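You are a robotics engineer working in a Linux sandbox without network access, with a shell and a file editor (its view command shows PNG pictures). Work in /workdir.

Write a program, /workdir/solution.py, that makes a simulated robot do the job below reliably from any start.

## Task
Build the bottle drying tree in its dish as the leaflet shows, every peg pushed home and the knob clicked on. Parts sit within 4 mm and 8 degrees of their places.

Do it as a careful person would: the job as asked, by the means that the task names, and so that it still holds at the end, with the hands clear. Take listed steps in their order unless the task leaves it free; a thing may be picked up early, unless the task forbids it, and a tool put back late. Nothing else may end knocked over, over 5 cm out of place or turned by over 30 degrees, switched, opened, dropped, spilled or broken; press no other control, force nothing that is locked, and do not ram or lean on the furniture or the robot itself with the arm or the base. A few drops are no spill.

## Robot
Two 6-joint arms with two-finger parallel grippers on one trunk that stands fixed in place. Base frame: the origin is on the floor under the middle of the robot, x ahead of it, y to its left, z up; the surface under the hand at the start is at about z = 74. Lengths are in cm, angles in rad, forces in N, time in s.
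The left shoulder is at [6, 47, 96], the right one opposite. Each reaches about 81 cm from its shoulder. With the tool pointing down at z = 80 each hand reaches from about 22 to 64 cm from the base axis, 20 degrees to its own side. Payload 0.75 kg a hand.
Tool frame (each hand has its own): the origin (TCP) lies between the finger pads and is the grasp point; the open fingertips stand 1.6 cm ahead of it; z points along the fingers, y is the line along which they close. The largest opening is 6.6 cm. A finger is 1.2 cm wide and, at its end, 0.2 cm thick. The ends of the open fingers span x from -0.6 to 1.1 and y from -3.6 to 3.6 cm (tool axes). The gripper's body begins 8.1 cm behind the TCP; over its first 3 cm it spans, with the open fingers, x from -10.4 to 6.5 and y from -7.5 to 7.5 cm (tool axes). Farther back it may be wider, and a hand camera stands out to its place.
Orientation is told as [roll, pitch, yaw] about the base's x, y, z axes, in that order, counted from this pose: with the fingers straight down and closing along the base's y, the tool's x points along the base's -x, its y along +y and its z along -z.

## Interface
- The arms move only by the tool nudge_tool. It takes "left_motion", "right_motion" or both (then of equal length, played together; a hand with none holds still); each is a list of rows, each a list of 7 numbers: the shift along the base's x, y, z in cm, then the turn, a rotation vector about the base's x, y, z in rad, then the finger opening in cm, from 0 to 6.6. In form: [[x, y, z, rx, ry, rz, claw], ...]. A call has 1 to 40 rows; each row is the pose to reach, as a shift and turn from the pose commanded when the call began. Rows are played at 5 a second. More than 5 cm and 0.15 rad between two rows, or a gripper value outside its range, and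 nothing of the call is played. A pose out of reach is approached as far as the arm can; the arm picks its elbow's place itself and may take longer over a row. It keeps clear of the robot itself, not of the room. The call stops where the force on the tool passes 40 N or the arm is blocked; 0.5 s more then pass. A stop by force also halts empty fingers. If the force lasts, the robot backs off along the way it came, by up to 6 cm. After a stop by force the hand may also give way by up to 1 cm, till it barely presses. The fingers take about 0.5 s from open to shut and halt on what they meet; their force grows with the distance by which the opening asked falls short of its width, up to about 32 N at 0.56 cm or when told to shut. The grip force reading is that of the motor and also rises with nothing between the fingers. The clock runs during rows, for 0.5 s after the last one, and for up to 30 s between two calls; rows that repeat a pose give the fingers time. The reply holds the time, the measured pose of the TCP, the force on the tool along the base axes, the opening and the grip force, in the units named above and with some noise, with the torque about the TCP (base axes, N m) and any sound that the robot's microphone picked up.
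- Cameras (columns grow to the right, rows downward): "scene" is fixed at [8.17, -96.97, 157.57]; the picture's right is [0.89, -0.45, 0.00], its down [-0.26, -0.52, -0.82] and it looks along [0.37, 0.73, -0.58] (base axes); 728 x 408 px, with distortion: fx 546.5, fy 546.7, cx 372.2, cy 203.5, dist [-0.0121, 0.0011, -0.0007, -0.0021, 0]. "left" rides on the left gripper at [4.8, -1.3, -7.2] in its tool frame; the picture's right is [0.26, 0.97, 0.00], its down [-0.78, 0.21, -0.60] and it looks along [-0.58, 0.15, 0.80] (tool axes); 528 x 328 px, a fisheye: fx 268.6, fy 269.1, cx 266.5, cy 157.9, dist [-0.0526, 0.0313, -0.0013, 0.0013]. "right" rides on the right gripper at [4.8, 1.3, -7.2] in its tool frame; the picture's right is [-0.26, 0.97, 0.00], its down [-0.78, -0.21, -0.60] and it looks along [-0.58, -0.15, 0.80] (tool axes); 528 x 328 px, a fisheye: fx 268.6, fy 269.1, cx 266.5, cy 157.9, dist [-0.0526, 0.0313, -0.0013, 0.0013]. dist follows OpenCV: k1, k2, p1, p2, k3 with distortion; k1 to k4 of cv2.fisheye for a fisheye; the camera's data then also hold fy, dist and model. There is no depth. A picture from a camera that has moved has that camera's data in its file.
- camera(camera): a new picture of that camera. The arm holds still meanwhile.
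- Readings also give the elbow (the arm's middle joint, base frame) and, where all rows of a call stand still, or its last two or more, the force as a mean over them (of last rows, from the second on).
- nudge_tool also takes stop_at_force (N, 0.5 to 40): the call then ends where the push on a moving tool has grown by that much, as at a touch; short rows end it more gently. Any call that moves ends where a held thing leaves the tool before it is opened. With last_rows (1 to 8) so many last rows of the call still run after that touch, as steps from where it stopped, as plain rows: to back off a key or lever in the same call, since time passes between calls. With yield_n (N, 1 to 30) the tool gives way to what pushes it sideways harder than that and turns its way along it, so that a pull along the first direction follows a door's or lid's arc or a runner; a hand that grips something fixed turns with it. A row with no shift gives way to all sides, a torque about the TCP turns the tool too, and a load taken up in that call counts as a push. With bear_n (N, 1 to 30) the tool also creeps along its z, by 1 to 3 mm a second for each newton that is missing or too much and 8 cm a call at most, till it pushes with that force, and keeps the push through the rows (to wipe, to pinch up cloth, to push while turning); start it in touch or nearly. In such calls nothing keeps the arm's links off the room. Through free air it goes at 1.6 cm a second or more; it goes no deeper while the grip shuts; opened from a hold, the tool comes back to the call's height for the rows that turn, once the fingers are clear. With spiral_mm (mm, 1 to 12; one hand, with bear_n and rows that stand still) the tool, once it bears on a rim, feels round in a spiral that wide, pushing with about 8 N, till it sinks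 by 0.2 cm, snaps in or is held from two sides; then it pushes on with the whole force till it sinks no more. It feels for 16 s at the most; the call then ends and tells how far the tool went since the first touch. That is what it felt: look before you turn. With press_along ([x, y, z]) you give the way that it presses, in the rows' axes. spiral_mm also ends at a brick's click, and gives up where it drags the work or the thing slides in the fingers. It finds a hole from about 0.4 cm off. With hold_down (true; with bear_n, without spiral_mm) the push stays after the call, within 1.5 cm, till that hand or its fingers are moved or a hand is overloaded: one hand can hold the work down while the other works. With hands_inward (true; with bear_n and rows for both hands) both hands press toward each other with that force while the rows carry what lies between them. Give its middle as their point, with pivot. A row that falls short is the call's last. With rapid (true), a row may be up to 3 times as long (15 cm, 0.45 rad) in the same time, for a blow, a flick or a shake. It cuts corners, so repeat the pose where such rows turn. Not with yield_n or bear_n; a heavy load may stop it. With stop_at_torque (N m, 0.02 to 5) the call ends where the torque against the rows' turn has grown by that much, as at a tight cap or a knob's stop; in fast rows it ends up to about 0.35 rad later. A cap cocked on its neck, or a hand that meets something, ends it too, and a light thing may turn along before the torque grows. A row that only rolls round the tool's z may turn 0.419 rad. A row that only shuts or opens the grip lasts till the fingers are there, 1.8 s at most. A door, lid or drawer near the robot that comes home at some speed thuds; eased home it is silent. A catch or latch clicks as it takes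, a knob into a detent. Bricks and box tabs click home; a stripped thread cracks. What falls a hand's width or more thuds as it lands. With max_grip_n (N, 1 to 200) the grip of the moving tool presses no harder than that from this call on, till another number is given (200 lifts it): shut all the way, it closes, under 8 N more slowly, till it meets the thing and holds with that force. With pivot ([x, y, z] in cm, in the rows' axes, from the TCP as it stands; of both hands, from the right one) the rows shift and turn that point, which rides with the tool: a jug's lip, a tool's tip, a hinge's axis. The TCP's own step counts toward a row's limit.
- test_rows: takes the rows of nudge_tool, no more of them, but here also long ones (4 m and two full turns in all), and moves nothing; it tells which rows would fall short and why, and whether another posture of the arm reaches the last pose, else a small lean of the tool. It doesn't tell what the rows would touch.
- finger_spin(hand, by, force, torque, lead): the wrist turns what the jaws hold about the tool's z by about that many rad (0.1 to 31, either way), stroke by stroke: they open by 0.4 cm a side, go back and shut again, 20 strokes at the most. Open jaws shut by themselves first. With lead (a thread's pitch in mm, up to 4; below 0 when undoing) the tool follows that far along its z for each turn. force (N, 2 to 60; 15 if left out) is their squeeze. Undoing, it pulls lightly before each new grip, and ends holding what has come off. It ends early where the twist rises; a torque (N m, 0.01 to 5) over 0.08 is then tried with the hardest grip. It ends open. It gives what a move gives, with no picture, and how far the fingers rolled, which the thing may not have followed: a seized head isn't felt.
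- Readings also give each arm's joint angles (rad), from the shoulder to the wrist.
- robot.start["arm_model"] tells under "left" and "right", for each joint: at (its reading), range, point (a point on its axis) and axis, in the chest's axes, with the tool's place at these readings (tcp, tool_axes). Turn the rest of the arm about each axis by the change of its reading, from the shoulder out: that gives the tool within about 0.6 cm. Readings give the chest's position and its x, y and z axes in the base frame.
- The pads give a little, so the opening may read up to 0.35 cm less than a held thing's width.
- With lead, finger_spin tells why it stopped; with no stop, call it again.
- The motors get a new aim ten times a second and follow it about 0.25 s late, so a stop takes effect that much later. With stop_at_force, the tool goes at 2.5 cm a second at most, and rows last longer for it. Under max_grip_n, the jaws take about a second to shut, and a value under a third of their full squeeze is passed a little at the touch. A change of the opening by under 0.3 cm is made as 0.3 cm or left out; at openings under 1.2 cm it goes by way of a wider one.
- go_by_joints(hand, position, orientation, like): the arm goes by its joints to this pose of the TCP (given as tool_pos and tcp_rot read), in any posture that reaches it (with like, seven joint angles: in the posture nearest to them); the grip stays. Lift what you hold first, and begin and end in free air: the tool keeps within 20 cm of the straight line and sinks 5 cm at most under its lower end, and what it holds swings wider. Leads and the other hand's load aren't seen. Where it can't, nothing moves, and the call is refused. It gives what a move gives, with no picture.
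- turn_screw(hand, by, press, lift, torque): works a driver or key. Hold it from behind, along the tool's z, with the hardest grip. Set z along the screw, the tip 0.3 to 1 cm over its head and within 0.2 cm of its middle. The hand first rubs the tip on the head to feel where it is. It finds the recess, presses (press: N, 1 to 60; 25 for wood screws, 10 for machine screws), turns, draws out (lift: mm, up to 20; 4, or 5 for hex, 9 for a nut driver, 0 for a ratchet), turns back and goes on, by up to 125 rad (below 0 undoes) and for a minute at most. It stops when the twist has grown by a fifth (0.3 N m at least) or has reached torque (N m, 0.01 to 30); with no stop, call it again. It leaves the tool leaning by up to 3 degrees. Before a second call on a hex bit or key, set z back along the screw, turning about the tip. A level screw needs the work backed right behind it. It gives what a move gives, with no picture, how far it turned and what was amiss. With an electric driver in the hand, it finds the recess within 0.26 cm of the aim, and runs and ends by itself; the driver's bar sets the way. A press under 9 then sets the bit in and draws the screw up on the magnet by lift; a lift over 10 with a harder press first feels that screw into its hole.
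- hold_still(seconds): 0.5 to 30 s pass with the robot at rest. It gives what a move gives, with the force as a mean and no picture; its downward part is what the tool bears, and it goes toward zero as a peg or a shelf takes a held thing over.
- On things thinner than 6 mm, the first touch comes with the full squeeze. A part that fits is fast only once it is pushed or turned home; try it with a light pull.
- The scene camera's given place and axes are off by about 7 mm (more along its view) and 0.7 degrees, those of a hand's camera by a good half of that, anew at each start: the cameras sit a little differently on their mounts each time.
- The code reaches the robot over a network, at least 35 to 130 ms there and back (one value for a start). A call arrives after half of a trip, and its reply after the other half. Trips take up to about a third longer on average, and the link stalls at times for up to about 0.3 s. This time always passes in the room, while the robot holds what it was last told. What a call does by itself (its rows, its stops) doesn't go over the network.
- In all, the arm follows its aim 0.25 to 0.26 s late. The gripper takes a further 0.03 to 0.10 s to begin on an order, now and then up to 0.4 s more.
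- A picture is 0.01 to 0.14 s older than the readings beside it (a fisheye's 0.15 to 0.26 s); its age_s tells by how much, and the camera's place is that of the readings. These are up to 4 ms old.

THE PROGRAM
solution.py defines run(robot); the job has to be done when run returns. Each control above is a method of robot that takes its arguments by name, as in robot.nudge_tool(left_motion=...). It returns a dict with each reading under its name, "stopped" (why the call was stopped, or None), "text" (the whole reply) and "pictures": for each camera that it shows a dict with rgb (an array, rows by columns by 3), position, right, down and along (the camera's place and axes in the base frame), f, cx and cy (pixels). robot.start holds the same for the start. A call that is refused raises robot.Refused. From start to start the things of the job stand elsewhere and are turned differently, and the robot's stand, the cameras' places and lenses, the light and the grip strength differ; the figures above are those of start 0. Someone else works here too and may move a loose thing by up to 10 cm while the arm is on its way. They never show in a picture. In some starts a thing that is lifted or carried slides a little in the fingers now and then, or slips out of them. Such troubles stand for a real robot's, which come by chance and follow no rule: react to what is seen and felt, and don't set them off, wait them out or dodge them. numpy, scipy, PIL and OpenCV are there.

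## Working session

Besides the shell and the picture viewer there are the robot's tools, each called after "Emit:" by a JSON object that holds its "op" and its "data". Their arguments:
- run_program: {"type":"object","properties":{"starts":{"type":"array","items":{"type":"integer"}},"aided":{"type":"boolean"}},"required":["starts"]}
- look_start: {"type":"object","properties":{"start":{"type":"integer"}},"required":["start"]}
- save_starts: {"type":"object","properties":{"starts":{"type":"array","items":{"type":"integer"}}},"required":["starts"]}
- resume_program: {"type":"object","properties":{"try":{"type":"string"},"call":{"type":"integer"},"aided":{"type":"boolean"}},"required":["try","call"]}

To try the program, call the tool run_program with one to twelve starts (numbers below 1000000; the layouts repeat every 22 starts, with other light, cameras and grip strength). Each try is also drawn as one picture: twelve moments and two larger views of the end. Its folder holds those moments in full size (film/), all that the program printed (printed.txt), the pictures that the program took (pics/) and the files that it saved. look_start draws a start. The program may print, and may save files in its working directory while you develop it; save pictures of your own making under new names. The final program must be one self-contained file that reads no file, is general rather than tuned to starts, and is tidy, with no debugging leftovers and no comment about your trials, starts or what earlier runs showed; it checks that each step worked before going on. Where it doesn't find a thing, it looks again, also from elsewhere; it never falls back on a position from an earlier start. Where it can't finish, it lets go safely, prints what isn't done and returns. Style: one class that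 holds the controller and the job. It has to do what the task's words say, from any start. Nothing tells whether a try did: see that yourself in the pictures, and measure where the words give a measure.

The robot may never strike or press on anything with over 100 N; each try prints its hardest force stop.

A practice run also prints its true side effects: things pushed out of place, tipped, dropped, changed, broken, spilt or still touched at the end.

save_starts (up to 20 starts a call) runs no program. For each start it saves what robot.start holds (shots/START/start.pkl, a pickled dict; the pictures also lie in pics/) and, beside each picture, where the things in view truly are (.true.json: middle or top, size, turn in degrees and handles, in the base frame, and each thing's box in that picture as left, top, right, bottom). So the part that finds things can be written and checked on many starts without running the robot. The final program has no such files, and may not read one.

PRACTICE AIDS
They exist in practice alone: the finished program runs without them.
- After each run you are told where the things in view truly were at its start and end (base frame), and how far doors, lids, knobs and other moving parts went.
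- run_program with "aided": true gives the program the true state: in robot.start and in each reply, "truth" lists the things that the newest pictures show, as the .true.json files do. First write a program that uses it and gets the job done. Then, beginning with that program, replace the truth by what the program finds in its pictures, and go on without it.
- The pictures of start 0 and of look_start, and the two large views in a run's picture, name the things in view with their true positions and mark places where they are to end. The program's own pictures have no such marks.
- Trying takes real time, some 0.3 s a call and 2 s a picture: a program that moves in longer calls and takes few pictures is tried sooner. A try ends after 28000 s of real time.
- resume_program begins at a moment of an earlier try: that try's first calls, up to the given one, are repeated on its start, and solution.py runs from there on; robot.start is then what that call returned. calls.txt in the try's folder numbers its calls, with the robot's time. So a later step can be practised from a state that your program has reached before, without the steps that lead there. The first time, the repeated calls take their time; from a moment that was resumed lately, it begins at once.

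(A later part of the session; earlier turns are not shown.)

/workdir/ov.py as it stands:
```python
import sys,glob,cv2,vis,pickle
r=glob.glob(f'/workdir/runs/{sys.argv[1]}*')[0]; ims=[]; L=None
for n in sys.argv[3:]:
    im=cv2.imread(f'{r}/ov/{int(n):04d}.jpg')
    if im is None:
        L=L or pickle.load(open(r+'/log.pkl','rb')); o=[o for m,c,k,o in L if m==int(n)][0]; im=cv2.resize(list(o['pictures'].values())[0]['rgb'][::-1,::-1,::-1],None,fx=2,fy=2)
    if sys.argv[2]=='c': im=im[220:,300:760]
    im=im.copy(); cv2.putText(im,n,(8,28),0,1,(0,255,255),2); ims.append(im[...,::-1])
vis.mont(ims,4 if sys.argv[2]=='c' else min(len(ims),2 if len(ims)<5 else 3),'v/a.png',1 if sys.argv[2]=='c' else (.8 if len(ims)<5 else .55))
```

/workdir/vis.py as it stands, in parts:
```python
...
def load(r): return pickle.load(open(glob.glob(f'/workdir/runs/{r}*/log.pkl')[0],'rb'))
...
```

```bash
cd /workdir; for k in 13 2 5 17; do echo "=== $k"; cat runs/019_start$k/dev.txt | cut -c1-260; done
```

```text
=== 13
[20]   gone peg2 glimpsed (57 -11)
[42] search: unfound [] dish0(37 -1) hub13(42 -19) hub14(24 19) hub15(40 15) cup16(28 -18) knob17(21 5)
[44]   key right -0
[46]   key right -2
[56] assemble@55 l hub14 c0.1 t=98
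[57]   !! reach t: 102.0
left_tool_pos: [34.93, 3.0, 93.95]
left_tcp_rot: [0.028, -0.115, -0.405]
left_wrist_force: [-8.3, 11.6, 1.8]
left_ft_torque: [-0.28, -0.29, 0.3]
left_width: 1.49
left_grasp_force: 33.1
left_joint angles: [1.023, 0.579, 0.0, 1.127, -0.091, 1.358, 0.635]
left_elbow: [17.09, 28.7, 117.9]
left 
[58] TROUBLE an arm was stopped on its way step/add_part/assemble/line_up/travel/through/perform
[58] assemble@58 l hub14 c0.1 t=103
[59]   !! reach t: 103.5
left_tool_pos: [35.23, 2.8, 93.86]
left_tcp_rot: [0.031, -0.113, -0.44]
left_wrist_force: [-8.5, 12.7, 1.0]
left_ft_torque: [-0.37, -0.37, 0.37]
left_width: 1.49
left_grasp_force: 33.1
left_joint angles: [1.019, 0.592, 0.0, 1.11, -0.091, 1.365, 0.597]
left_elbow: [17.3, 28.49, 117.61]
left 
[60] TROUBLE an arm was stopped on its way step/add_part/assemble/line_up/travel/through/perform
[60] assemble@60 l hub14 c0.1 t=104
[61]   !! reach t: 105.1
left_tool_pos: [35.18, 2.82, 93.83]
left_tcp_rot: [0.033, -0.11, -0.442]
left_wrist_force: [-5.4, 7.1, -0.6]
left_ft_torque: [-0.31, -0.25, 0.33]
left_width: 1.49
left_grasp_force: 32.8
left_joint angles: [1.021, 0.592, 0.0, 1.11, -0.091, 1.368, 0.595]
left_elbow: [17.3, 28.49, 117.61]
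left
[62] TROUBLE an arm was stopped on its way step/add_part/assemble/line_up/travel/through/perform
[62] assemble@62 l hub14 c0.1 t=106
[63]   !! reach t: 106.7
left_tool_pos: [35.16, 2.87, 93.82]
left_tcp_rot: [0.037, -0.108, -0.459]
left_wrist_force: [-8.7, 12.2, 0.4]
left_ft_torque: [-0.39, -0.33, 0.35]
left_width: 1.49
left_grasp_force: 33.3
left_joint angles: [1.021, 0.592, 0.0, 1.108, -0.091, 1.37, 0.578]
left_elbow: [17.3, 28.49, 117.61]
lef
[64] TROUBLE an arm was stopped on its way step/add_part/assemble/line_up/travel/through/perform
[64] assemble@64 l hub14 c0.1 t=107
[65]   !! reach t: 108.2
left_tool_pos: [35.2, 2.9, 93.8]
left_tcp_rot: [0.04, -0.107, -0.475]
left_wrist_force: [-8.1, 13.2, 0.1]
left_ft_torque: [-0.35, -0.33, 0.41]
left_width: 1.49
left_grasp_force: 33.4
left_joint angles: [1.019, 0.595, 0.0, 1.105, -0.091, 1.374, 0.56]
left_elbow: [17.4, 28.51, 117.5]
left han
[66] TROUBLE an arm was stopped on its way step/add_part/assemble/line_up/travel/through/perform
[66] assemble@66 l hub14 c0.1 t=109
[67]   !! reach t: 109.8
left_tool_pos: [35.23, 2.91, 93.78]
left_tcp_rot: [0.043, -0.103, -0.49]
left_wrist_force: [-8.7, 13.8, 0.6]
left_ft_torque: [-0.39, -0.36, 0.37]
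left_width: 1.49
left_grasp_force: 32.8
left_joint angles: [1.019, 0.597, 0.0, 1.101, -0.091, 1.377, 0.545]
left_elbow: [17.42, 28.4, 117.49]
lef
[68] TROUBLE an arm was stopped on its way step/add_part/assemble/line_up/travel/through/perform
[68] assemble@68 l hub14 c0.1 t=111
[69]   !! reach t: 111.4
left_tool_pos: [35.25, 2.93, 93.75]
left_tcp_rot: [0.046, -0.099, -0.505]
left_wrist_force: [-8.5, 13.5, 0.7]
left_ft_torque: [-0.43, -0.34, 0.4]
left_width: 1.49
left_grasp_force: 33.3
left_joint angles: [1.019, 0.6, 0.0, 1.098, -0.091, 1.381, 0.531]
left_elbow: [17.5, 28.39, 117.4]
left h
[70] TROUBLE an arm was stopped on its way step/add_part/assemble/line_up/travel/through/perform
[70] END t=112 real 153 {'hub': 3, 'peg': 12, 'cup': 1, 'knob': 1}
=== 2
[24]   gone peg6 glimpsed (66 -33)
[34] search: unfound [] dish0(57 5) hub13(60 25) hub14(40 -14) hub15(41 23) cup16(62 -15) knob17(72 2)
[36]   key left -0
[38]   key left -0
[49] assemble@48 l hub14 c0.1 t=83
[65]   press hub14 True from (0.08 -0.02 2.03) -> 4N (-0.00 0.01 0.20) = 0.15
[70]   seat hub14 (-0.03 -0.01 0.05) (-0 -0 0) T(0.3 0.1 -0.0)y0 
[84] move@70 l lean 0.6 by 0 turned 1 (54.3 5.6) T(0.2 0.0 -0.0)y-1 true yaws -88 3
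[97] assemble@96 l peg8 c0.2 r peg6 c0.7 t=176
[117]   press peg8 False from (0.29 0.26 2.12)(0.17 0.03 2.05) -> 12N (-0.15 0.34 2.05)(-0.01 -0.20 -0.06) = 2.05 -0.06
[130]   press peg8 False from (-0.01 0.40 2.13)(0.21 -0.21 0.06) -> 15N (-0.14 0.34 1.98)(0.03 -0.16 -0.09) = 1.98 -0.09
[148]   !! stopped in row 3 (right hand): the arm was blocked; the commanded pose is now the measured one None
[150]   press peg8 None from (0.21 -0.15 2.00)(0.08 -0.33 0.01) -> 27N (0.13 0.11 1.52)(-0.19 0.19 -0.73) = 1.48 -0.65
[154]   seat peg8 (-0.01 -0.05 0.81) (6 -0 -0) T? PROUD
[155] TROUBLE an arm was stopped on its way step/add_pegs/assemble/press/shake/perform
[155] assemble@155 l peg8 c0.2 r peg6 c1.1 t=297
[164] TROUBLE the peg is not where it was step/add_pegs/assemble/take/expect
[169] search: unfound [] dish0(54 5) hub13(60 24) hub15(42 23) cup16(62 -15) knob17(72 2)
[169] assemble@164 l peg8 c0.1 r peg6 c1.4 t=319
[172] TROUBLE the peg is not where it was step/add_pegs/assemble/take/expect
[181] search: unfound [] dish0(54 5) hub13(60 24) hub15(42 23) cup16(62 -15) knob17(72 2)
[181] assemble@172 l peg8 c0.3 r peg6 c1.2 t=333
[190] TROUBLE the peg is not where it was step/add_pegs/assemble/take/expect
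[190] END t=349 real 791 {'hub': 2, 'peg': 11, 'cup': 1, 'knob': 1}
=== 5
[26]   gone knob17 glimpsed (65 -4)
[40]   gone knob17 glimpsed (63 73)
[76] search: unfound [] dish0(48 1) hub13(52 -16) hub14(51 23) hub15(32 18) cup16(31 -22) knob17(34 -2)
[78]   key left 1
[80]   key left 3
[89] assemble@88 r hub13 c0.1 t=140
[92]   !! reach t: 143.3
left_tool_pos: [47.92, 5.75, 84.31]
left_tcp_rot: [-0.031, -0.316, -1.398]
left_wrist_force: [0.1, 3.0, -5.7]
left_ft_torque: [-0.1, 0.03, 0.1]
left_width: 6.6
left_grasp_force: 0.0
left_joint angles: [0.702, 0.805, 0.0, 1.077, 0.26, 1.051, -0.808]
left_elbow: [25.71, 30.41, 112.48]
right_t
[93] TROUBLE an arm was stopped on its way step/add_part/assemble/line_up/slide/through/perform
[94] assemble@93 r hub13 c0.1 t=145
[97]   !! reach t: 147.6
left_tool_pos: [47.78, 5.78, 83.99]
left_tcp_rot: [-0.035, -0.309, -1.4]
left_wrist_force: [0.8, 2.4, -7.1]
left_ft_torque: [0.3, 0.06, 0.08]
left_width: 6.6
left_grasp_force: 0.0
left_joint angles: [0.703, 0.81, 0.0, 1.079, 0.258, 1.051, -0.808]
left_elbow: [25.7, 30.3, 112.41]
right_tool_
[98] TROUBLE an arm was stopped on its way step/add_part/assemble/line_up/slide/through/perform
[99] assemble@98 r hub13 c0.1 t=150
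[102]   !! reach t: 152.3
left_tool_pos: [47.76, 5.74, 84.08]
left_tcp_rot: [-0.035, -0.311, -1.4]
left_wrist_force: [1.2, 1.6, -6.8]
left_ft_torque: [0.17, 0.04, 0.09]
left_width: 6.6
left_grasp_force: 0.0
left_joint angles: [0.703, 0.808, 0.0, 1.079, 0.258, 1.051, -0.808]
left_elbow: [25.71, 30.31, 112.4]
right_to
[103] TROUBLE an arm was stopped on its way step/add_part/assemble/line_up/slide/through/perform
[104] assemble@103 r hub13 c0.1 t=154
[107]   !! reach t: 156.8
left_tool_pos: [47.89, 5.71, 84.27]
left_tcp_rot: [-0.033, -0.314, -1.398]
left_wrist_force: [0.9, 2.5, -5.7]
left_ft_torque: [0.09, 0.09, 0.11]
left_width: 6.6
left_grasp_force: 0.0
left_joint angles: [0.703, 0.806, 0.0, 1.077, 0.26, 1.049, -0.808]
left_elbow: [25.69, 30.29, 112.49]
right_
[108] TROUBLE an arm was stopped on its way step/add_part/assemble/line_up/slide/through/perform
[109] assemble@108 r hub13 c0.1 t=158
[112]   !! reach t: 161.1
left_tool_pos: [47.92, 5.8, 84.17]
left_tcp_rot: [-0.033, -0.313, -1.396]
left_wrist_force: [2.2, 2.3, -6.7]
left_ft_torque: [0.08, 0.14, 0.07]
left_width: 6.6
left_grasp_force: 0.1
left_joint angles: [0.702, 0.808, 0.0, 1.079, 0.258, 1.049, -0.808]
left_elbow: [25.7, 30.39, 112.41]
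right_t
[113] TROUBLE an arm was stopped on its way step/add_part/assemble/line_up/slide/through/perform
[114] assemble@113 r hub13 c0.1 t=163
[117]   !! reach t: 165.6
left_tool_pos: [47.75, 5.79, 83.94]
left_tcp_rot: [-0.035, -0.309, -1.4]
left_wrist_force: [0.9, 1.4, -8.0]
left_ft_torque: [0.28, 0.05, 0.12]
left_width: 6.6
left_grasp_force: 0.0
left_joint angles: [0.703, 0.81, 0.0, 1.08, 0.258, 1.051, -0.808]
left_elbow: [25.7, 30.3, 112.4]
right_tool_p
[118] TROUBLE an arm was stopped on its way step/add_part/assemble/line_up/slide/through/perform
[119] assemble@118 r hub13 c0.1 t=168
[122]   !! reach t: 170.1
left_tool_pos: [47.84, 5.79, 84.05]
left_tcp_rot: [-0.035, -0.31, -1.398]
left_wrist_force: [0.7, 2.6, -6.2]
left_ft_torque: [0.18, 0.05, 0.11]
left_width: 6.6
left_grasp_force: 0.0
left_joint angles: [0.702, 0.808, 0.0, 1.079, 0.258, 1.051, -0.808]
left_elbow: [25.7, 30.31, 112.4]
right_to
[123] TROUBLE an arm was stopped on its way step/add_part/assemble/line_up/slide/through/perform
[123] END t=171 real 244 {'hub': 3, 'peg': 12, 'cup': 1, 'knob': 1}
=== 17
[28]   gone peg7 glimpsed (56 -21)
[30]   gone peg8 glimpsed (57 -23)
[36]   gone peg8 glimpsed (62 -15)
[48] search: unfound [] dish0(48 -11) hub13(52 -29) hub14(45 10) hub15(31 3) cup16(41 -27) knob17(34 -11)
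[50]   key right 1
[52]   key right -0
[63] assemble@62 l hub14 c0.9 t=104
[65]   load left hub14 ['LOAD n460 sh0.80 su13 (-0 -0 0)(-0.12 0.29 0.06)']
[66] TROUBLE the dish is not where it was step/add_part/assemble/line_up/sight/expect
[71] search: unfound [] dish0(48 -11) hub13(52 -29) hub15(31 3) cup16(41 -27) knob17(34 -11)
[72]   !! reach t: 117.1
left_tool_pos: [51.25, -7.68, 90.74]
left_tcp_rot: [0.014, -0.81, -0.721]
left_wrist_force: [4.1, 13.5, -7.2]
left_ft_torque: [-0.89, -0.66, -1.23]
left_width: 1.49
left_grasp_force: 32.8
left_joint angles: [0.925, 0.906, 0.0, 0.843, -0.279, 0.614, 0.372]
left_elbow: [22.4, 25.22, 109.81]
r
[73]   !! reach t: 118.0
left_tool_pos: [51.25, -7.66, 90.69]
left_tcp_rot: [0.014, -0.808, -0.721]
left_wrist_force: [1.4, 14.2, -6.9]
left_ft_torque: [-0.87, -0.68, -1.22]
left_width: 1.49
left_grasp_force: 32.8
left_joint angles: [0.925, 0.906, 0.0, 0.845, -0.279, 0.614, 0.372]
left_elbow: [22.4, 25.22, 109.81]

[74]   !! reach t: 118.8
left_tool_pos: [51.25, -7.64, 90.64]
left_tcp_rot: [0.014, -0.808, -0.721]
left_wrist_force: [3.2, 15.1, -7.3]
left_ft_torque: [-0.87, -0.64, -1.25]
left_width: 1.49
left_grasp_force: 32.9
left_joint angles: [0.925, 0.906, 0.0, 0.845, -0.279, 0.616, 0.372]
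left_elbow: [22.4, 25.22, 109.81]

[75]   !! reach t: 119.6
left_tool_pos: [51.25, -7.63, 90.6]
left_tcp_rot: [0.016, -0.806, -0.722]
left_wrist_force: [1.2, 14.4, -7.1]
left_ft_torque: [-0.82, -0.58, -1.25]
left_width: 1.49
left_grasp_force: 33.5
left_joint angles: [0.923, 0.906, 0.0, 0.845, -0.279, 0.616, 0.372]
left_elbow: [22.4, 25.22, 109.81]
r
[76]   !! reach t: 120.4
left_tool_pos: [51.25, -7.62, 90.57]
left_tcp_rot: [0.016, -0.806, -0.722]
left_wrist_force: [1.2, 15.3, -6.6]
left_ft_torque: [-0.92, -0.56, -1.25]
left_width: 1.49
left_grasp_force: 32.8
left_joint angles: [0.923, 0.906, 0.0, 0.845, -0.279, 0.616, 0.372]
left_elbow: [22.4, 25.22, 109.81]

[77]   !! reach t: 121.2
left_tool_pos: [51.25, -7.62, 90.54]
left_tcp_rot: [0.016, -0.806, -0.722]
left_wrist_force: [2.1, 15.1, -6.4]
left_ft_torque: [-0.8, -0.57, -1.24]
left_width: 1.49
left_grasp_force: 33.5
left_joint angles: [0.923, 0.908, 0.0, 0.845, -0.279, 0.616, 0.372]
left_elbow: [22.4, 25.22, 109.81]
r
[77] TROUBLE the dish's post is not to be made out step/key_dish
[78]   !! reach t: 122.0
left_tool_pos: [51.25, -7.61, 90.52]
left_tcp_rot: [0.016, -0.804, -0.723]
left_wrist_force: [2.6, 15.5, -4.9]
left_ft_torque: [-0.83, -0.55, -1.28]
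left_width: 1.49
left_grasp_force: 33.3
left_joint angles: [0.923, 0.908, 0.0, 0.846, -0.279, 0.616, 0.372]
left_elbow: [22.51, 25.2, 109.82]

[79]   !! reach t: 122.8
left_tool_pos: [51.24, -7.6, 90.5]
left_tcp_rot: [0.016, -0.804, -0.723]
left_wrist_force: [2.0, 15.1, -7.5]
left_ft_torque: [-0.91, -0.59, -1.35]
left_width: 1.49
left_grasp_force: 33.1
left_joint angles: [0.923, 0.908, 0.0, 0.846, -0.279, 0.616, 0.372]
left_elbow: [22.51, 25.2, 109.82]
ri
[80]   !! reach t: 123.7
left_tool_pos: [51.25, -7.58, 90.48]
left_tcp_rot: [0.016, -0.804, -0.723]
left_wrist_force: [2.3, 16.0, -6.4]
left_ft_torque: [-0.88, -0.55, -1.27]
left_width: 1.49
left_grasp_force: 33.0
left_joint angles: [0.923, 0.908, 0.0, 0.846, -0.279, 0.616, 0.372]
left_elbow: [22.51, 25.2, 109.82]

[81]   !! reach t: 124.5
left_tool_pos: [51.25, -7.57, 90.45]
left_tcp_rot: [0.016, -0.803, -0.723]
left_wrist_force: [1.0, 15.7, -7.0]
left_ft_torque: [-0.88, -0.52, -1.32]
left_width: 1.49
left_grasp_force: 32.8
left_joint angles: [0.923, 0.908, 0.0, 0.846, -0.279, 0.616, 0.372]
left_elbow: [22.51, 25.2, 109.82]

[82]   !! reach t: 125.3
left_tool_pos: [51.27, -7.57, 90.44]
left_tcp_rot: [0.016, -0.803, -0.723]
left_wrist_force: [1.0, 15.0, -5.8]
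left_ft_torque: [-0.87, -0.54, -1.27]
left_width: 1.49
left_grasp_force: 32.5
left_joint angles: [0.923, 0.908, 0.0, 0.846, -0.279, 0.616, 0.372]
left_elbow: [22.51, 25.2, 109.82]

[83]   !! reach t: 126.1
left_tool_pos: [51.27, -7.56, 90.43]
left_tcp_rot: [0.016, -0.803, -0.723]
left_wrist_force: [1.6, 15.1, -5.4]
left_ft_torque: [-0.88, -0.46, -1.29]
left_width: 1.49
left_grasp_force: 33.0
left_joint angles: [0.923, 0.908, 0.0, 0.846, -0.279, 0.616, 0.372]
left_elbow: [22.51, 25.2, 109.82]

[83] TROUBLE the dish's post is not to be made out step/key_dish
[84]   !! reach t: 126.9
left_tool_pos: [51.27, -7.55, 90.41]
left_tcp_rot: [0.016, -0.803, -0.723]
left_wrist_force: [1.1, 15.9, -6.4]
left_ft_torque: [-0.9, -0.48, -1.3]
left_width: 1.49
left_grasp_force: 33.5
left_joint angles: [0.923, 0.908, 0.0, 0.846, -0.279, 0.616, 0.372]
left_elbow: [22.51, 25.2, 109.82]
ri
[85]   !! reach t: 127.7
left_tool_pos: [51.27, -7.55, 90.4]
left_tcp_rot: [0.016, -0.803, -0.723]
left_wrist_force: [1.4, 16.1, -6.0]
left_ft_torque: [-0.91, -0.5, -1.31]
left_width: 1.49
left_grasp_force: 32.4
left_joint angles: [0.923, 0.908, 0.0, 0.846, -0.279, 0.616, 0.372]
left_elbow: [22.51, 25.2, 109.82]
ri
[86]   !! reach t: 128.6
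left_tool_pos: [51.27, -7.55, 90.39]
left_tcp_rot: [0.016, -0.803, -0.723]
left_wrist_force: [1.3, 15.4, -5.3]
left_ft_torque: [-0.91, -0.43, -1.29]
left_width: 1.49
left_grasp_force: 33.1
left_joint angles: [0.923, 0.908, 0.0, 0.846, -0.279, 0.616, 0.372]
left_elbow: [22.51, 25.2, 109.82]

[87]   !! reach t: 129.4
left_tool_pos: [51.24, -7.56, 90.35]
left_tcp_rot: [0.016, -0.803, -0.723]
left_wrist_force: [0.6, 15.9, -5.3]
left_ft_torque: [-0.93, -0.42, -1.31]
left_width: 1.49
left_grasp_force: 32.6
left_joint angles: [0.923, 0.908, 0.0, 0.846, -0.279, 0.616, 0.372]
left_elbow: [22.51, 25.2, 109.82]

[88]   !! reach t: 130.2
left_tool_pos: [51.24, -7.56, 90.34]
left_tcp_rot: [0.016, -0.803, -0.723]
left_wrist_force: [0.8, 15.9, -4.5]
left_ft_torque: [-0.86, -0.45, -1.32]
left_width: 1.49
left_grasp_force: 33.0
left_joint angles: [0.923, 0.908, 0.0, 0.848, -0.279, 0.616, 0.372]
left_elbow: [22.51, 25.2, 109.82]

[89]   !! reach t: 131.0
left_tool_pos: [51.25, -7.56, 90.34]
left_tcp_rot: [0.016, -0.801, -0.723]
left_wrist_force: [1.2, 15.4, -5.6]
left_ft_torque: [-0.91, -0.44, -1.3]
left_width: 1.49
left_grasp_force: 33.0
left_joint angles: [0.923, 0.908, 0.0, 0.848, -0.279, 0.616, 0.372]
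left_elbow: [22.51, 25.2, 109.82]
r
[89] TROUBLE the dish's post is not to be made out step/key_dish
[90]   !! reach t: 131.8
left_tool_pos: [51.25, -7.56, 90.33]
left_tcp_rot: [0.016, -0.801, -0.723]
left_wrist_force: [1.3, 15.4, -5.7]
left_ft_torque: [-0.92, -0.4, -1.37]
left_width: 1.49
left_grasp_force: 32.9
left_joint angles: [0.923, 0.908, 0.0, 0.848, -0.279, 0.616, 0.372]
left_elbow: [22.51, 25.2, 109.82]
r
[91]   !! reach t: 132.6
left_tool_pos: [51.25, -7.56, 90.33]
left_tcp_rot: [0.016, -0.801, -0.723]
left_wrist_force: [1.3, 16.1, -5.4]
left_ft_torque: [-0.89, -0.43, -1.34]
left_width: 1.49
left_grasp_force: 32.9
left_joint angles: [0.923, 0.908, 0.0, 0.848, -0.279, 0.616, 0.372]
left_elbow: [22.51, 25.2, 109.82]

[92]   !! reach t: 133.4
left_tool_pos: [51.25, -7.55, 90.32]
left_tcp_rot: [0.016, -0.801, -0.723]
left_wrist_force: [2.2, 15.9, -5.9]
left_ft_torque: [-0.88, -0.43, -1.32]
left_width: 1.49
left_grasp_force: 33.0
left_joint angles: [0.923, 0.909, 0.0, 0.848, -0.279, 0.616, 0.372]
left_elbow: [22.51, 25.2, 109.82]

[93]   !! reach t: 134.2
left_tool_pos: [51.25, -7.55, 90.32]
left_tcp_rot: [0.016, -0.801, -0.723]
left_wrist_force: [1.1, 16.7, -5.2]
left_ft_torque: [-0.92, -0.42, -1.32]
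left_width: 1.49
left_grasp_force: 33.0
left_joint angles: [0.923, 0.909, 0.0, 0.848, -0.279, 0.616, 0.37]
left_elbow: [22.51, 25.2, 109.82]
r
[94]   !! reach t: 135.0
left_tool_pos: [51.25, -7.55, 90.31]
left_tcp_rot: [0.016, -0.801, -0.723]
left_wrist_force: [1.7, 16.1, -5.6]
left_ft_torque: [-0.89, -0.39, -1.33]
left_width: 1.49
left_grasp_force: 32.9
left_joint angles: [0.923, 0.909, 0.0, 0.848, -0.279, 0.616, 0.37]
left_elbow: [22.5, 25.18, 109.69]
r
[95]   !! reach t: 135.9
left_tool_pos: [51.25, -7.55, 90.31]
left_tcp_rot: [0.016, -0.801, -0.723]
left_wrist_force: [0.8, 16.8, -5.8]
left_ft_torque: [-0.87, -0.46, -1.34]
left_width: 1.49
left_grasp_force: 33.3
left_joint angles: [0.923, 0.909, 0.0, 0.848, -0.279, 0.616, 0.37]
left_elbow: [22.5, 25.18, 109.69]
r
[95] TROUBLE the dish's post is not to be made out step/key_dish
[96]   !! reach t: 136.7
left_tool_pos: [51.25, -7.55, 90.3]
left_tcp_rot: [0.016, -0.801, -0.723]
left_wrist_force: [1.3, 16.7, -6.4]
left_ft_torque: [-0.88, -0.44, -1.3]
left_width: 1.49
left_grasp_force: 32.5
left_joint angles: [0.923, 0.909, 0.0, 0.848, -0.279, 0.616, 0.37]
left_elbow: [22.5, 25.18, 109.69]
rig
[97]   !! reach t: 137.5
left_tool_pos: [51.25, -7.55, 90.3]
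left_tcp_rot: [0.016, -0.801, -0.723]
left_wrist_force: [1.0, 15.6, -5.7]
left_ft_torque: [-0.92, -0.44, -1.34]
left_width: 1.49
left_grasp_force: 33.2
left_joint angles: [0.923, 0.909, 0.0, 0.848, -0.279, 0.616, 0.37]
left_elbow: [22.5, 25.18, 109.69]
ri
[98]   !! reach t: 138.3
left_tool_pos: [51.25, -7.51, 90.3]
left_tcp_rot: [0.016, -0.801, -0.723]
left_wrist_force: [0.9, 16.1, -4.8]
left_ft_torque: [-0.91, -0.46, -1.31]
left_width: 1.49
left_grasp_force: 33.1
left_joint angles: [0.923, 0.909, 0.0, 0.848, -0.279, 0.616, 0.37]
left_elbow: [22.5, 25.18, 109.69]
ri
[99]   !! reach t: 139.1
left_tool_pos: [51.25, -7.51, 90.3]
left_tcp_rot: [0.016, -0.801, -0.723]
left_wrist_force: [0.7, 16.3, -5.3]
left_ft_torque: [-0.91, -0.45, -1.33]
left_width: 1.49
left_grasp_force: 32.8
left_joint angles: [0.923, 0.909, 0.0, 0.848, -0.279, 0.616, 0.37]
left_elbow: [22.5, 25.18, 109.69]
ri
[100]   !! reach t: 139.9
left_tool_pos: [51.25, -7.51, 90.29]
left_tcp_rot: [0.016, -0.801, -0.723]
left_wrist_force: [0.4, 16.1, -6.2]
left_ft_torque: [-0.94, -0.46, -1.3]
left_width: 1.49
left_grasp_force: 32.9
left_joint angles: [0.923, 0.909, 0.0, 0.848, -0.279, 0.616, 0.37]
left_elbow: [22.5, 25.18, 109.69]
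ri
[101]   !! reach t: 140.7
left_tool_pos: [51.25, -7.51, 90.29]
left_tcp_rot: [0.016, -0.801, -0.723]
left_wrist_force: [2.1, 16.9, -5.5]
left_ft_torque: [-0.9, -0.44, -1.34]
left_width: 1.49
left_grasp_force: 33.1
left_joint angles: [0.923, 0.909, 0.0, 0.848, -0.279, 0.616, 0.37]
left_elbow: [22.5, 25.18, 109.69]
ri
[101] TROUBLE the dish's post is not to be made out step/key_dish
[102]   !! reach t: 141.5
left_tool_pos: [51.25, -7.51, 90.28]
left_tcp_rot: [0.016, -0.801, -0.723]
left_wrist_force: [0.8, 16.1, -6.2]
left_ft_torque: [-0.9, -0.45, -1.34]
left_width: 1.49
left_grasp_force: 32.7
left_joint angles: [0.923, 0.909, 0.0, 0.848, -0.279, 0.616, 0.37]
left_elbow: [22.5, 25.18, 109.69]
ri
[103]   !! reach t: 142.3
left_tool_pos: [51.25, -7.51, 90.28]
left_tcp_rot: [0.016, -0.801, -0.723]
left_wrist_force: [1.0, 15.3, -5.5]
left_ft_torque: [-0.89, -0.43, -1.34]
left_width: 1.49
left_grasp_force: 32.7
left_joint angles: [0.923, 0.909, 0.0, 0.848, -0.279, 0.616, 0.37]
left_elbow: [22.5, 25.18, 109.69]
r
[104]   !! reach t: 143.2
left_tool_pos: [51.25, -7.51, 90.27]
left_tcp_rot: [0.016, -0.801, -0.723]
left_wrist_force: [1.0, 16.4, -5.6]
left_ft_torque: [-0.9, -0.45, -1.31]
left_width: 1.49
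left_grasp_force: 33.4
left_joint angles: [0.923, 0.909, 0.0, 0.848, -0.279, 0.616, 0.37]
left_elbow: [22.5, 25.18, 109.69]
ri
[105]   !! reach t: 144.0
left_tool_pos: [51.25, -7.51, 90.27]
left_tcp_rot: [0.016, -0.801, -0.723]
left_wrist_force: [1.2, 16.3, -5.9]
left_ft_torque: [-0.88, -0.45, -1.35]
left_width: 1.49
left_grasp_force: 33.4
left_joint angles: [0.923, 0.909, 0.0, 0.848, -0.279, 0.616, 0.37]
left_elbow: [22.5, 25.18, 109.69]
r
[106]   !! reach t: 144.8
left_tool_pos: [51.25, -7.51, 90.26]
left_tcp_rot: [0.016, -0.801, -0.723]
left_wrist_force: [1.2, 15.3, -6.1]
left_ft_torque: [-0.91, -0.46, -1.31]
left_width: 1.49
left_grasp_force: 32.9
left_joint angles: [0.923, 0.909, 0.0, 0.848, -0.279, 0.616, 0.37]
left_elbow: [22.5, 25.18, 109.69]
r
[107]   !! reach t: 145.6
left_tool_pos: [51.25, -7.5, 90.26]
left_tcp_rot: [0.016, -0.801, -0.723]
left_wrist_force: [1.9, 16.0, -5.3]
left_ft_torque: [-0.88, -0.45, -1.34]
left_width: 1.49
left_grasp_force: 33.0
left_joint angles: [0.923, 0.909, 0.0, 0.848, -0.279, 0.616, 0.37]
left_elbow: [22.5, 25.18, 109.69]
ri
[107] TROUBLE the dish's post is not to be made out step/key_dish
[107] END t=146 real 215 {'hub': 3, 'peg': 12, 'cup': 1, 'knob': 1}
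```

```bash
cd /workdir; ls runs/019_start13; sed -n 55,60p runs/019_start13/calls.txt | cut -c1-600; echo; sed -n 90,94p runs/019_start5/calls.txt | cut -c1-500; echo;  sed -n 63,73p runs/019_start17/calls.txt | cut -c1-400
```

```text
calls.txt
det.txt
dev.txt
film
film.png
log.pkl
ov
pics
printed.txt
solution.py
st
55 97.0 s nudge_tool
56 98.5 s nudge_tool
57 102.0 s nudge_tool
58 102.8 s go_by_joints
59 103.5 s nudge_tool
60 104.3 s go_by_joints

90 142.0 s nudge_tool
91 142.0 s camera
92 143.3 s nudge_tool
93 144.1 s go_by_joints
94 145.1 s nudge_tool

63 103.8 s nudge_tool
64 106.8 s nudge_tool
65 106.8 s camera
66 107.1 s camera
67 108.9 s nudge_tool
68 112.2 s nudge_tool
69 112.3 s camera
70 115.2 s nudge_tool
71 115.2 s camera
72 117.1 s nudge_tool
73 118.0 s nudge_tool
```

```bash
cd /workdir; python3 - <<'E'
import pickle
for r,n in (('13',58),('5',93),('17',72)):
    import glob,os
    fs=sorted(glob.glob(f'runs/019_start{r}/st/*.pkl'),key=lambda f:int(os.path.basename(f)[:-4]))
    print([os.path.basename(f) for f in fs])
E
grep -n "reach" -r runs/0*/printed.txt | cut -c1-400 | head
```

```text
['2.pkl', '46.pkl', '55.pkl', '58.pkl', '60.pkl', '62.pkl', '64.pkl', '66.pkl', '68.pkl', '70.pkl']
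['2.pkl', '80.pkl', '88.pkl', '93.pkl', '98.pkl', '103.pkl', '108.pkl', '113.pkl', '118.pkl', '123.pkl']
['2.pkl', '52.pkl', '62.pkl', '66.pkl', '77.pkl', '83.pkl', '89.pkl', '95.pkl', '101.pkl', '107.pkl']
```

```bash
cd /workdir; python3 - <<'E'
import pickle,sys
import solution
sys.modules['__main__'].__dict__.update(solution.__dict__)
for r,n in (('17',77),('13',58),('5',93)):
    n_,d=pickle.load(open(f'runs/019_start{r}/st/{n}.pkl','rb'))
    t=d['reading']['text']; print(r, t[t.find('chest axes'):][:900]); print(d['reading'].keys())
E
```

```text
17 chest axes: [[1.0, 0.0, 0.0], [0.0, 1.0, 0.0], [0.0, 0.0, 1.0]]
dict_keys(['stopped', 'text', 't', 'left_tool_pos', 'left_tcp_rot', 'left_wrist_force', 'left_ft_torque', 'left_width', 'left_grasp_force', 'left_joint angles', 'left_elbow', 'right_tool_pos', 'right_tcp_rot', 'right_wrist_force', 'right_ft_torque', 'right_width', 'right_grasp_force', 'right_joint angles', 'right_elbow', 'right hand out of reach, approached as far as the arm can', "right joints allow a turn about the tool's z of", 'chest position', 'chest axes', 'truth', 'pictures'])
13 chest axes: [[1.0, 0.0, 0.0], [0.0, 1.0, 0.0], [0.0, 0.0, 1.0]]
dict_keys(['stopped', 'text', 't', 'left_tool_pos', 'left_tcp_rot', 'left_wrist_force', 'left_ft_torque', 'left_width', 'left_grasp_force', 'left_joint angles', 'left_elbow', 'right_tool_pos', 'right_tcp_rot', 'right_wrist_force', 'right_ft_torque', 'right_width', 'right_grasp_force', 'right_joint angles', 'right_elbow', 'chest position', 'chest axes', 'truth', 'pictures'])
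5 chest axes: [[1.0, 0.0, 0.0], [0.0, 1.0, 0.0], [0.0, 0.0, 1.0]]
dict_keys(['stopped', 'text', 't', 'left_tool_pos', 'left_tcp_rot', 'left_wrist_force', 'left_ft_torque', 'left_width', 'left_grasp_force', 'left_joint angles', 'left_elbow', 'right_tool_pos', 'right_tcp_rot', 'right_wrist_force', 'right_ft_torque', 'right_width', 'right_grasp_force', 'right_joint angles', 'right_elbow', 'chest position', 'chest axes', 'truth', 'pictures'])
```

```bash
cd /workdir; python3 - <<'E'
import pickle,sys,numpy as np
import solution as S
sys.modules['__main__'].__dict__.update(S.__dict__)
np.set_printoptions(precision=2,suppress=True,linewidth=200)
for r,n in (('17',77),('17',66),('13',55),('13',58),('13',70),('5',88),('5',93)):
    n_,d=pickle.load(open(f'runs/019_start{r}/st/{n}.pkl','rb'))
    R=d['reading']; print('==',r,n)
    for k in R:
        if 'reach' in k or 'allow' in k: print(k,R[k])
    for h in ('left','right'): print(h,R[h+'_tool_pos'],R[h+'_tcp_rot'],R[h+'_joint angles'],R[h+'_elbow'],R[h+'_wrist_force'])
E
sed -n 68,84p src/10_arms.py
```

```text
== 17 77
right hand out of reach, approached as far as the arm can row 1 (row 1: the arm would meet the other arm; short by 0.5 cm and 0.122 rad)
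right joints allow a turn about the tool's z of [3.142, -2.793]
left [51.25, -7.62, 90.54] [0.016, -0.806, -0.722] [0.923, 0.908, 0.0, 0.845, -0.279, 0.616, 0.372] [22.4, 25.22, 109.81] [2.1, 15.1, -6.4]
right [47.38, -16.56, 86.98] [0.016, -0.098, 0.758] [0.623, 0.585, 0.0, 1.356, 0.031, 1.105, -0.15] [23.5, -34.4, 117.7] [-2.9, -17.4, 6.7]
== 17 66
left joints allow a turn about the tool's z of [3.316, -0.873]
left [48.91, -9.1, 89.1] [0.028, -0.775, -0.766] [0.963, 0.927, 0.0, 0.841, -0.281, 0.632, 0.372] [21.68, 24.3, 109.19] [-5.5, 17.0, -4.9]
right [47.5, -15.34, 85.5] [0.024, -0.075, 1.297] [0.627, 0.665, 0.0, 1.264, 0.072, 1.169, -0.698] [24.79, -33.39, 115.93] [-0.7, -8.0, 5.5]
== 13 55
left joints allow a turn about the tool's z of [5.236, -0.698]
left [24.21, 19.78, 82.5] [0.005, -0.211, 1.077] [1.086, 0.272, 0.0, 2.086, -0.216, 0.918, 2.306] [12.4, 34.81, 123.31] [0.9, -2.0, 0.8]
right [37.21, -3.46, 85.53] [-0.019, -0.098, 1.605] [0.932, 0.682, 0.0, 1.232, 0.051, 1.14, -0.693] [20.01, -28.12, 115.49] [-1.3, -2.2, 0.8]
== 13 58
left [34.89, 3.03, 93.92] [0.028, -0.114, -0.405] [1.023, 0.578, 0.0, 1.131, -0.091, 1.358, 0.635] [17.09, 28.7, 117.9] [-0.9, -1.8, 2.9]
right [39.21, -5.06, 85.35] [-0.021, -0.089, 1.557] [0.887, 0.686, 0.0, 1.232, 0.042, 1.141, -0.686] [20.88, -28.7, 115.4] [3.1, -4.0, -2.7]
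== 13 70
left [35.06, 3.06, 93.74] [0.052, -0.09, -0.504] [1.021, 0.6, 0.0, 1.098, -0.091, 1.391, 0.531] [17.4, 28.41, 117.4] [-4.8, 4.8, 0.9]
right [39.54, -5.38, 85.23] [-0.019, -0.087, 1.548] [0.878, 0.688, 0.0, 1.232, 0.042, 1.141, -0.686] [21.11, -28.8, 115.4] [4.2, -4.3, -1.7]
== 5 88
right joints allow a turn about the tool's z of [3.491, -2.443]
left [47.09, 4.62, 85.03] [-0.029, -0.332, -1.414] [0.723, 0.794, 0.0, 1.077, 0.267, 1.045, -0.805] [25.2, 30.1, 112.8] [-3.2, 1.7, 0.3]
right [51.6, -17.01, 82.15] [-0.037, -0.455, 0.885] [0.539, 0.592, 0.0, 1.602, 0.234, 0.518, -0.515] [24.6, -35.91, 117.61] [1.5, 1.0, 0.5]
== 5 93
left [47.9, 5.74, 84.26] [-0.031, -0.316, -1.398] [0.702, 0.806, 0.0, 1.077, 0.26, 1.049, -0.808] [25.71, 30.41, 112.48] [1.3, 2.4, -3.2]
right [48.1, -0.1, 89.34] [-0.063, -0.461, 0.857] [0.86, 0.754, 0.0, 1.038, -0.084, 0.89, 0.054] [22.2, -28.11, 113.77] [-0.2, 0.4, 1.5]
    def solve(arm, tool):
        """Joint angles for a pose, elbow up; a pose beyond reach gives the stretched arm."""
        wrist = tool[:3, 3] - HAND_LENGTH * tool[:3, 2] - arm.shoulder
        upper, kink = np.linalg.norm(UPPER_ARM), np.arctan2(UPPER_ARM[0], UPPER_ARM[2])
        bend = np.arccos(np.clip((wrist @ wrist - upper ** 2 - FOREARM ** 2) / (2 * upper * FOREARM), -1, 1))
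        waist = np.arctan2(wrist[1], wrist[0])
        lift = (np.arctan2(np.hypot(*wrist[:2]), wrist[2]) - kink
                - np.arctan2(FOREARM * np.sin(bend), upper + FOREARM * np.cos(bend)))
        rest = (about_z(waist) @ about_y(lift + bend + kink)).T @ tool[:3, :3]
        return np.array([arm.sign * waist, lift, bend + kink, arm.sign * np.arctan2(rest[1, 2], rest[0, 2]),
                         np.arccos(np.clip(rest[2, 2], -1, 1)), arm.sign * np.arctan2(rest[2, 1], -rest[2, 0])])

    def joints_for(self, arm, tool):
        """The joint readings at which the tool truly has this pose."""
        return self.solve(arm, shifted(tool, -arm.errors[18:])) - arm.errors[:6] - arm.errors[6:12]

    def true_tool(self, arm, q):
```

View /workdir/runs/019_start13/film.png

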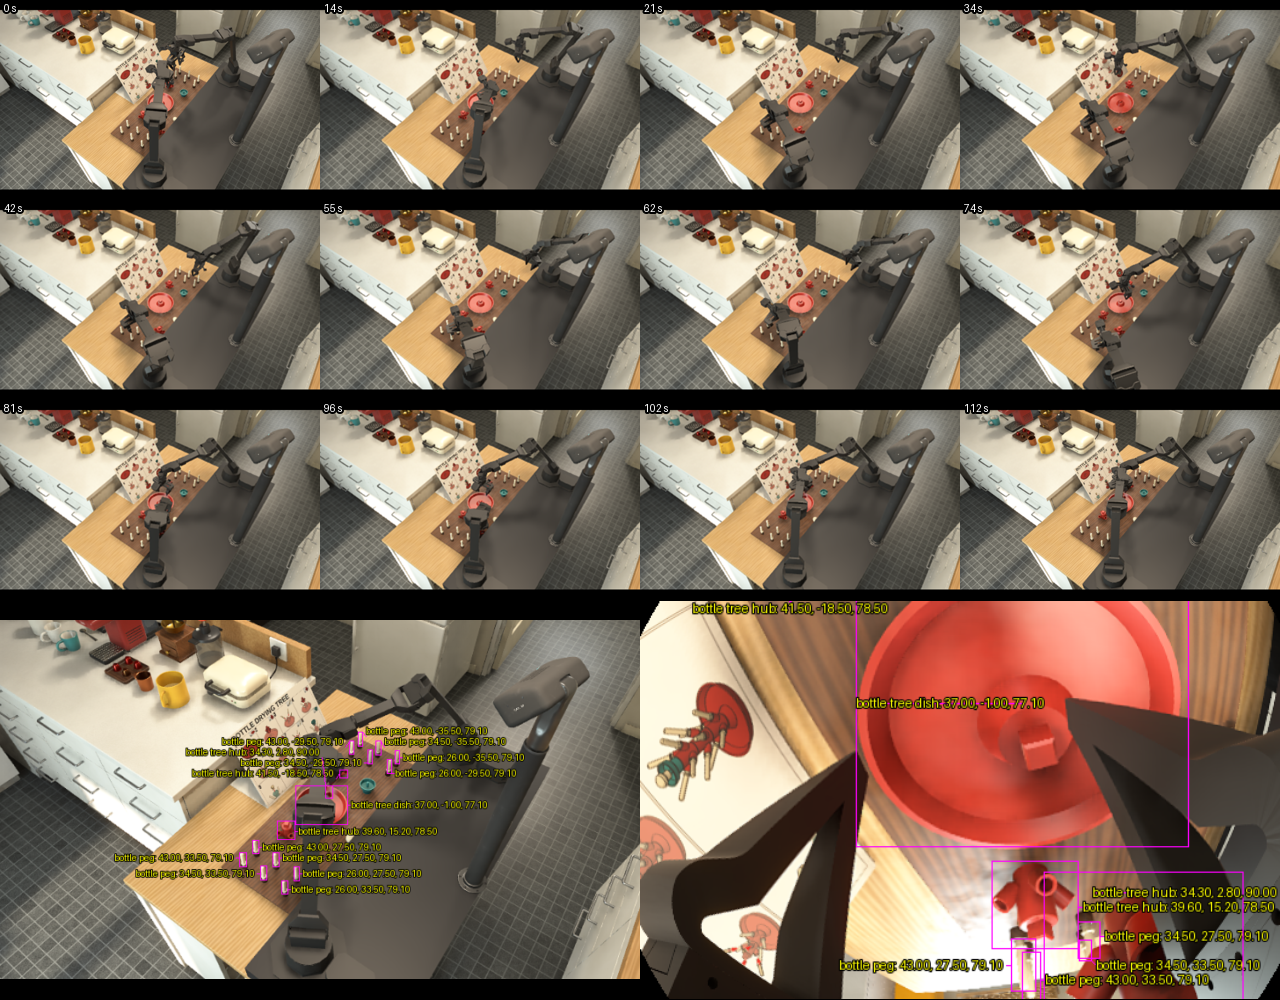

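```bash
cd /workdir; awk -F'[][]' '($2>=84 && $2<=165) || /^ /' runs/019_start2/det.txt | cut -c1-230 | tail -75
```

```text
      0N (0.25 0.05 1.89)
      2N (0.05 0.05 1.56)
      2N (0.09 -0.01 1.23)
      2N (0.06 -0.01 1.03)
      4N (-0.02 0.06 0.59)
      4N (-0.04 0.07 0.20)
      4N (-0.00 0.01 0.20)
[84]   see l dish0 n172 sh0.95 su1 d0.51 T(0.3 -0.0 -0.1)y-1 | hub14 n391 sh0.88 su2 d0.08 T(0.2 0.1 -0.0)y-1 | hub13 n60 sh0.97 su1 d0.01 T(0.3 0.1 -0.0)y0
[84] move@70 l lean 0.6 by 0 turned 1 (54.3 5.6) T(0.2 0.0 -0.0)y-1 true yaws -88 3
[84]   STEP t=148 real 251
[84]   take left peg8 lean 0.00 right peg6 lean 0.35
[86]   see l hub13 n115 sh0.91 su2 d0.01 T(0.3 0.0 -0.0)y0
[88]   see r peg2 n124 sh0.59 su33 d0.28 T(-1.0 0.6 -0.0) | cup16 n96 sh0.94 su8 d0.05 
[91]   see l hub13 n60 sh0.78 su1 d0.01 T(0.3 0.0 -0.0)y0
[92]   see r Xpeg2 n115 sh0.43 su11 d0.00 
[96]     got l peg8 off (-0.08 0.01 0.01) (-0 -0 -0) w 1.03
[96]     got r peg6 off (0.05 0.04 0.25) (0 -0 0) w 1.04
[96]   STEP t=174 real 282
[97] assemble@96 l peg8 c0.2 r peg6 c0.7 t=176
[99]   see l LOAD n96 sh0.73 su2 (0 0 -0)(0.13 0.00 0.07) | dish0 n329 sh0.92 su1 d0.06 T(0.2 -0.1 -0.1)y0 | hub14 n253 sh0.80 su2 d0.03 T(0.2 -0.0 -0.1)y-1 | Xknob17 n50 sh0.32 su1 d0.00 
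[101]   see r LOAD n122 sh0.77 su2 (-1 -0 1)(-0.05 0.05 0.07) | dish0 n138 sh0.96 su1 d0.01 T(0.2 -0.0 -0.1)y0 | hub14 n247 sh0.87 su3 d0.05 T(0.2 -0.1 -0.1)y-1 | knob17 n51 sh0.61 su16 d0.42 
[104]   see l LOAD n95 sh0.73 su1 (-0 0 -0)(0.02 -0.00 -0.05) | dish0 n334 sh0.95 su0 d0.00 T(0.1 -0.2 -0.1)y0 | hub14 n224 sh0.76 su3 d0.03 T(0.1 -0.2 -0.1)y-1 | Xknob17 n53 sh0.26 su2 d0.00 
[105]   see r LOAD n124 sh0.60 su1 (1 1 -1)(0.05 -0.05 -0.06) | dish0 n205 sh0.93 su2 d0.03 T(0.1 -0.2 -0.1)y0 | hub14 n340 sh0.82 su4 d0.01 T(0.1 -0.2 -0.1)y-1 | Xhub13 n223 sh0.37 su3 d0.00  | Xknob17 n32 sh0.47 su3 d0.00 
[117]   press from (0.29 0.26 2.12)(0.17 0.03 2.05)
      3N (0.06 0.43 2.08)(0.02 0.01 1.65)
      3N (0.03 0.38 2.06)(0.02 -0.05 1.27)
      3N (-0.02 0.37 2.04)(-0.00 -0.07 1.10)
      6N (-0.03 0.36 2.03)(-0.01 -0.05 0.78)
      6N (-0.03 0.36 2.04)(-0.05 0.00 0.37)
      6N (-0.05 0.34 2.04)(-0.02 0.02 0.04)
      6N (-0.07 0.31 2.05)(0.03 -0.21 -0.00)
      9N (-0.06 0.30 2.04)(0.02 -0.21 -0.02)
      12N (-0.15 0.34 2.05)(-0.01 -0.20 -0.06)
[117]   press peg8 False from (0.29 0.26 2.12)(0.17 0.03 2.05) -> 12N (-0.15 0.34 2.05)(-0.01 -0.20 -0.06) = 2.05 -0.06
[122]   see l LOAD n89 sh0.76 su2 (0 -2 0)(-0.12 -0.02 -0.02) | dish0 n315 sh0.93 su1 d0.03 T(0.2 -0.2 -0.1)y0 | hub14 n253 sh0.64 su0 d0.01 T(0.2 -0.2 -0.1)y0t2 | Xknob17 n53 sh0.26 su1 d0.00 
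[130]   press from (-0.01 0.40 2.13)(0.21 -0.21 0.06)
      3N (-0.05 0.47 2.10)(0.10 -0.14 0.00)
      6N (-0.07 0.46 2.09)(0.06 -0.15 -0.02)
      9N (-0.08 0.43 2.09)(0.07 -0.18 -0.05)
      12N (-0.09 0.41 2.07)(0.05 -0.15 -0.06)
      15N (-0.14 0.34 1.98)(0.03 -0.16 -0.09)
[130]   press peg8 False from (-0.01 0.40 2.13)(0.21 -0.21 0.06) -> 15N (-0.14 0.34 1.98)(0.03 -0.16 -0.09) = 1.98 -0.09
[135]   see l LOAD n85 sh0.69 su5 (-0 -2 0)(-0.18 0.03 -0.02) | dish0 n321 sh0.94 su3 d0.12 T(0.0 -0.2 -0.1)y1 | hub14 n250 sh0.75 su12 d0.05 T(0.0 -0.1 -0.1)y-1t1 | Xknob17 n53 sh0.30 su2 d0.00 
[148]   !! stopped in row 3 (right hand): the arm was blocked; the commanded pose is now the measured one None
[150]   press from (0.21 -0.15 2.00)(0.08 -0.33 0.01)
      3N (0.14 0.01 1.95)(-0.04 -0.21 -0.03)
      6N (0.10 0.03 1.95)(-0.05 -0.22 -0.04)
      9N (0.04 0.11 1.93)(-0.08 -0.20 -0.06)
      12N (0.12 0.07 1.95)(-0.06 -0.20 -0.09)
      15N (0.15 0.06 1.80)(-0.09 -0.18 -0.10)
      18N (0.18 0.05 1.59)(-0.15 -0.07 -0.21)
      21N (0.16 0.12 1.52)(-0.17 0.10 -0.55)
      21N (0.16 0.12 1.52)(-0.16 0.20 -0.67)
      24N (0.12 0.11 1.51)(-0.16 0.19 -0.71)
      27N (0.13 0.11 1.52)(-0.19 0.19 -0.73)
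[150]   press peg8 None from (0.21 -0.15 2.00)(0.08 -0.33 0.01) -> 27N (0.13 0.11 1.52)(-0.19 0.19 -0.73) = 1.48 -0.65
[154]   see l dish0 n334 sh0.92 su1 d0.12 T(0.1 -0.1 -0.1)y1 | hub14 n293 sh0.82 su2 d0.03 T(0.1 0.0 -0.1)y-0
[154]   seat peg8 (-0.01 -0.05 0.81) (6 -0 -0) T? PROUD
[155]   see r dish0 n250 sh0.89 su1 d0.06 T(0.2 -0.0 -0.1)y0 | hub14 n298 sh0.80 su3 d0.03 T(0.1 -0.1 -0.1)y-0 | Xpeg8 n63 sh0.33 su6 d0.00  | cup16 n73 sh0.92 su5 d0.04 
[155]     seat peg6 (-0.01 0.02 0.20) (-2 -1 0) T(0.0 -0.2 0.1) 
[155] TROUBLE an arm was stopped on its way step/add_pegs/assemble/press/shake/perform
[155]   STEP t=297 real 729
[155] assemble@155 l peg8 c0.2 r peg6 c1.1 t=297
[155]   take left peg8 lean 0.00 right peg6 lean 0.35
[157]   see l dish0 n317 sh0.96 su1 d0.05 T(0.1 -0.0 -0.1)y0 | peg8 n92 sh0.60 su17 d0.21 T? | hub14 n314 sh0.80 su8 d0.06 T(0.1 0.1 -0.1)y-0
[159]   see r dish0 n217 sh0.90 su1 d0.04 T(0.1 0.1 -0.1)y0 | hub14 n277 sh0.77 su2 d0.02 T(0.1 0.0 -0.1)y-0 | Xpeg8 n68 sh0.35 su2 d0.00  | cup16 n90 sh0.89 su1 d0.01 
[163]   see l dish0 n338 sh0.94 su1 d0.02 T(0.1 0.0 -0.1)y0 | Xpeg8 n150 sh0.50 su26 d0.00  | hub14 n243 sh0.82 su2 d0.01 T(0.1 0.0 -0.1)y-0 | Xknob17 n53 sh0.26 su2 d0.00 
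[164]   see l dish0 n339 sh0.95 su0 d0.04 T(0.1 -0.0 -0.1)y0 | Xpeg8 n152 sh0.39 su8 d0.00  | hub14 n259 sh0.81 su3 d0.04 T(0.1 0.0 -0.1)y-0 | Xknob17 n53 sh0.26 su2 d0.00 
[164] TROUBLE the peg is not where it was step/add_pegs/assemble/take/expect
[164]   STEP t=310 real 744
```

```bash
cd /workdir; python3 ov.py 019_start2 c 99 104 122 135 101 105 154 157
```

```text
(no output)
```

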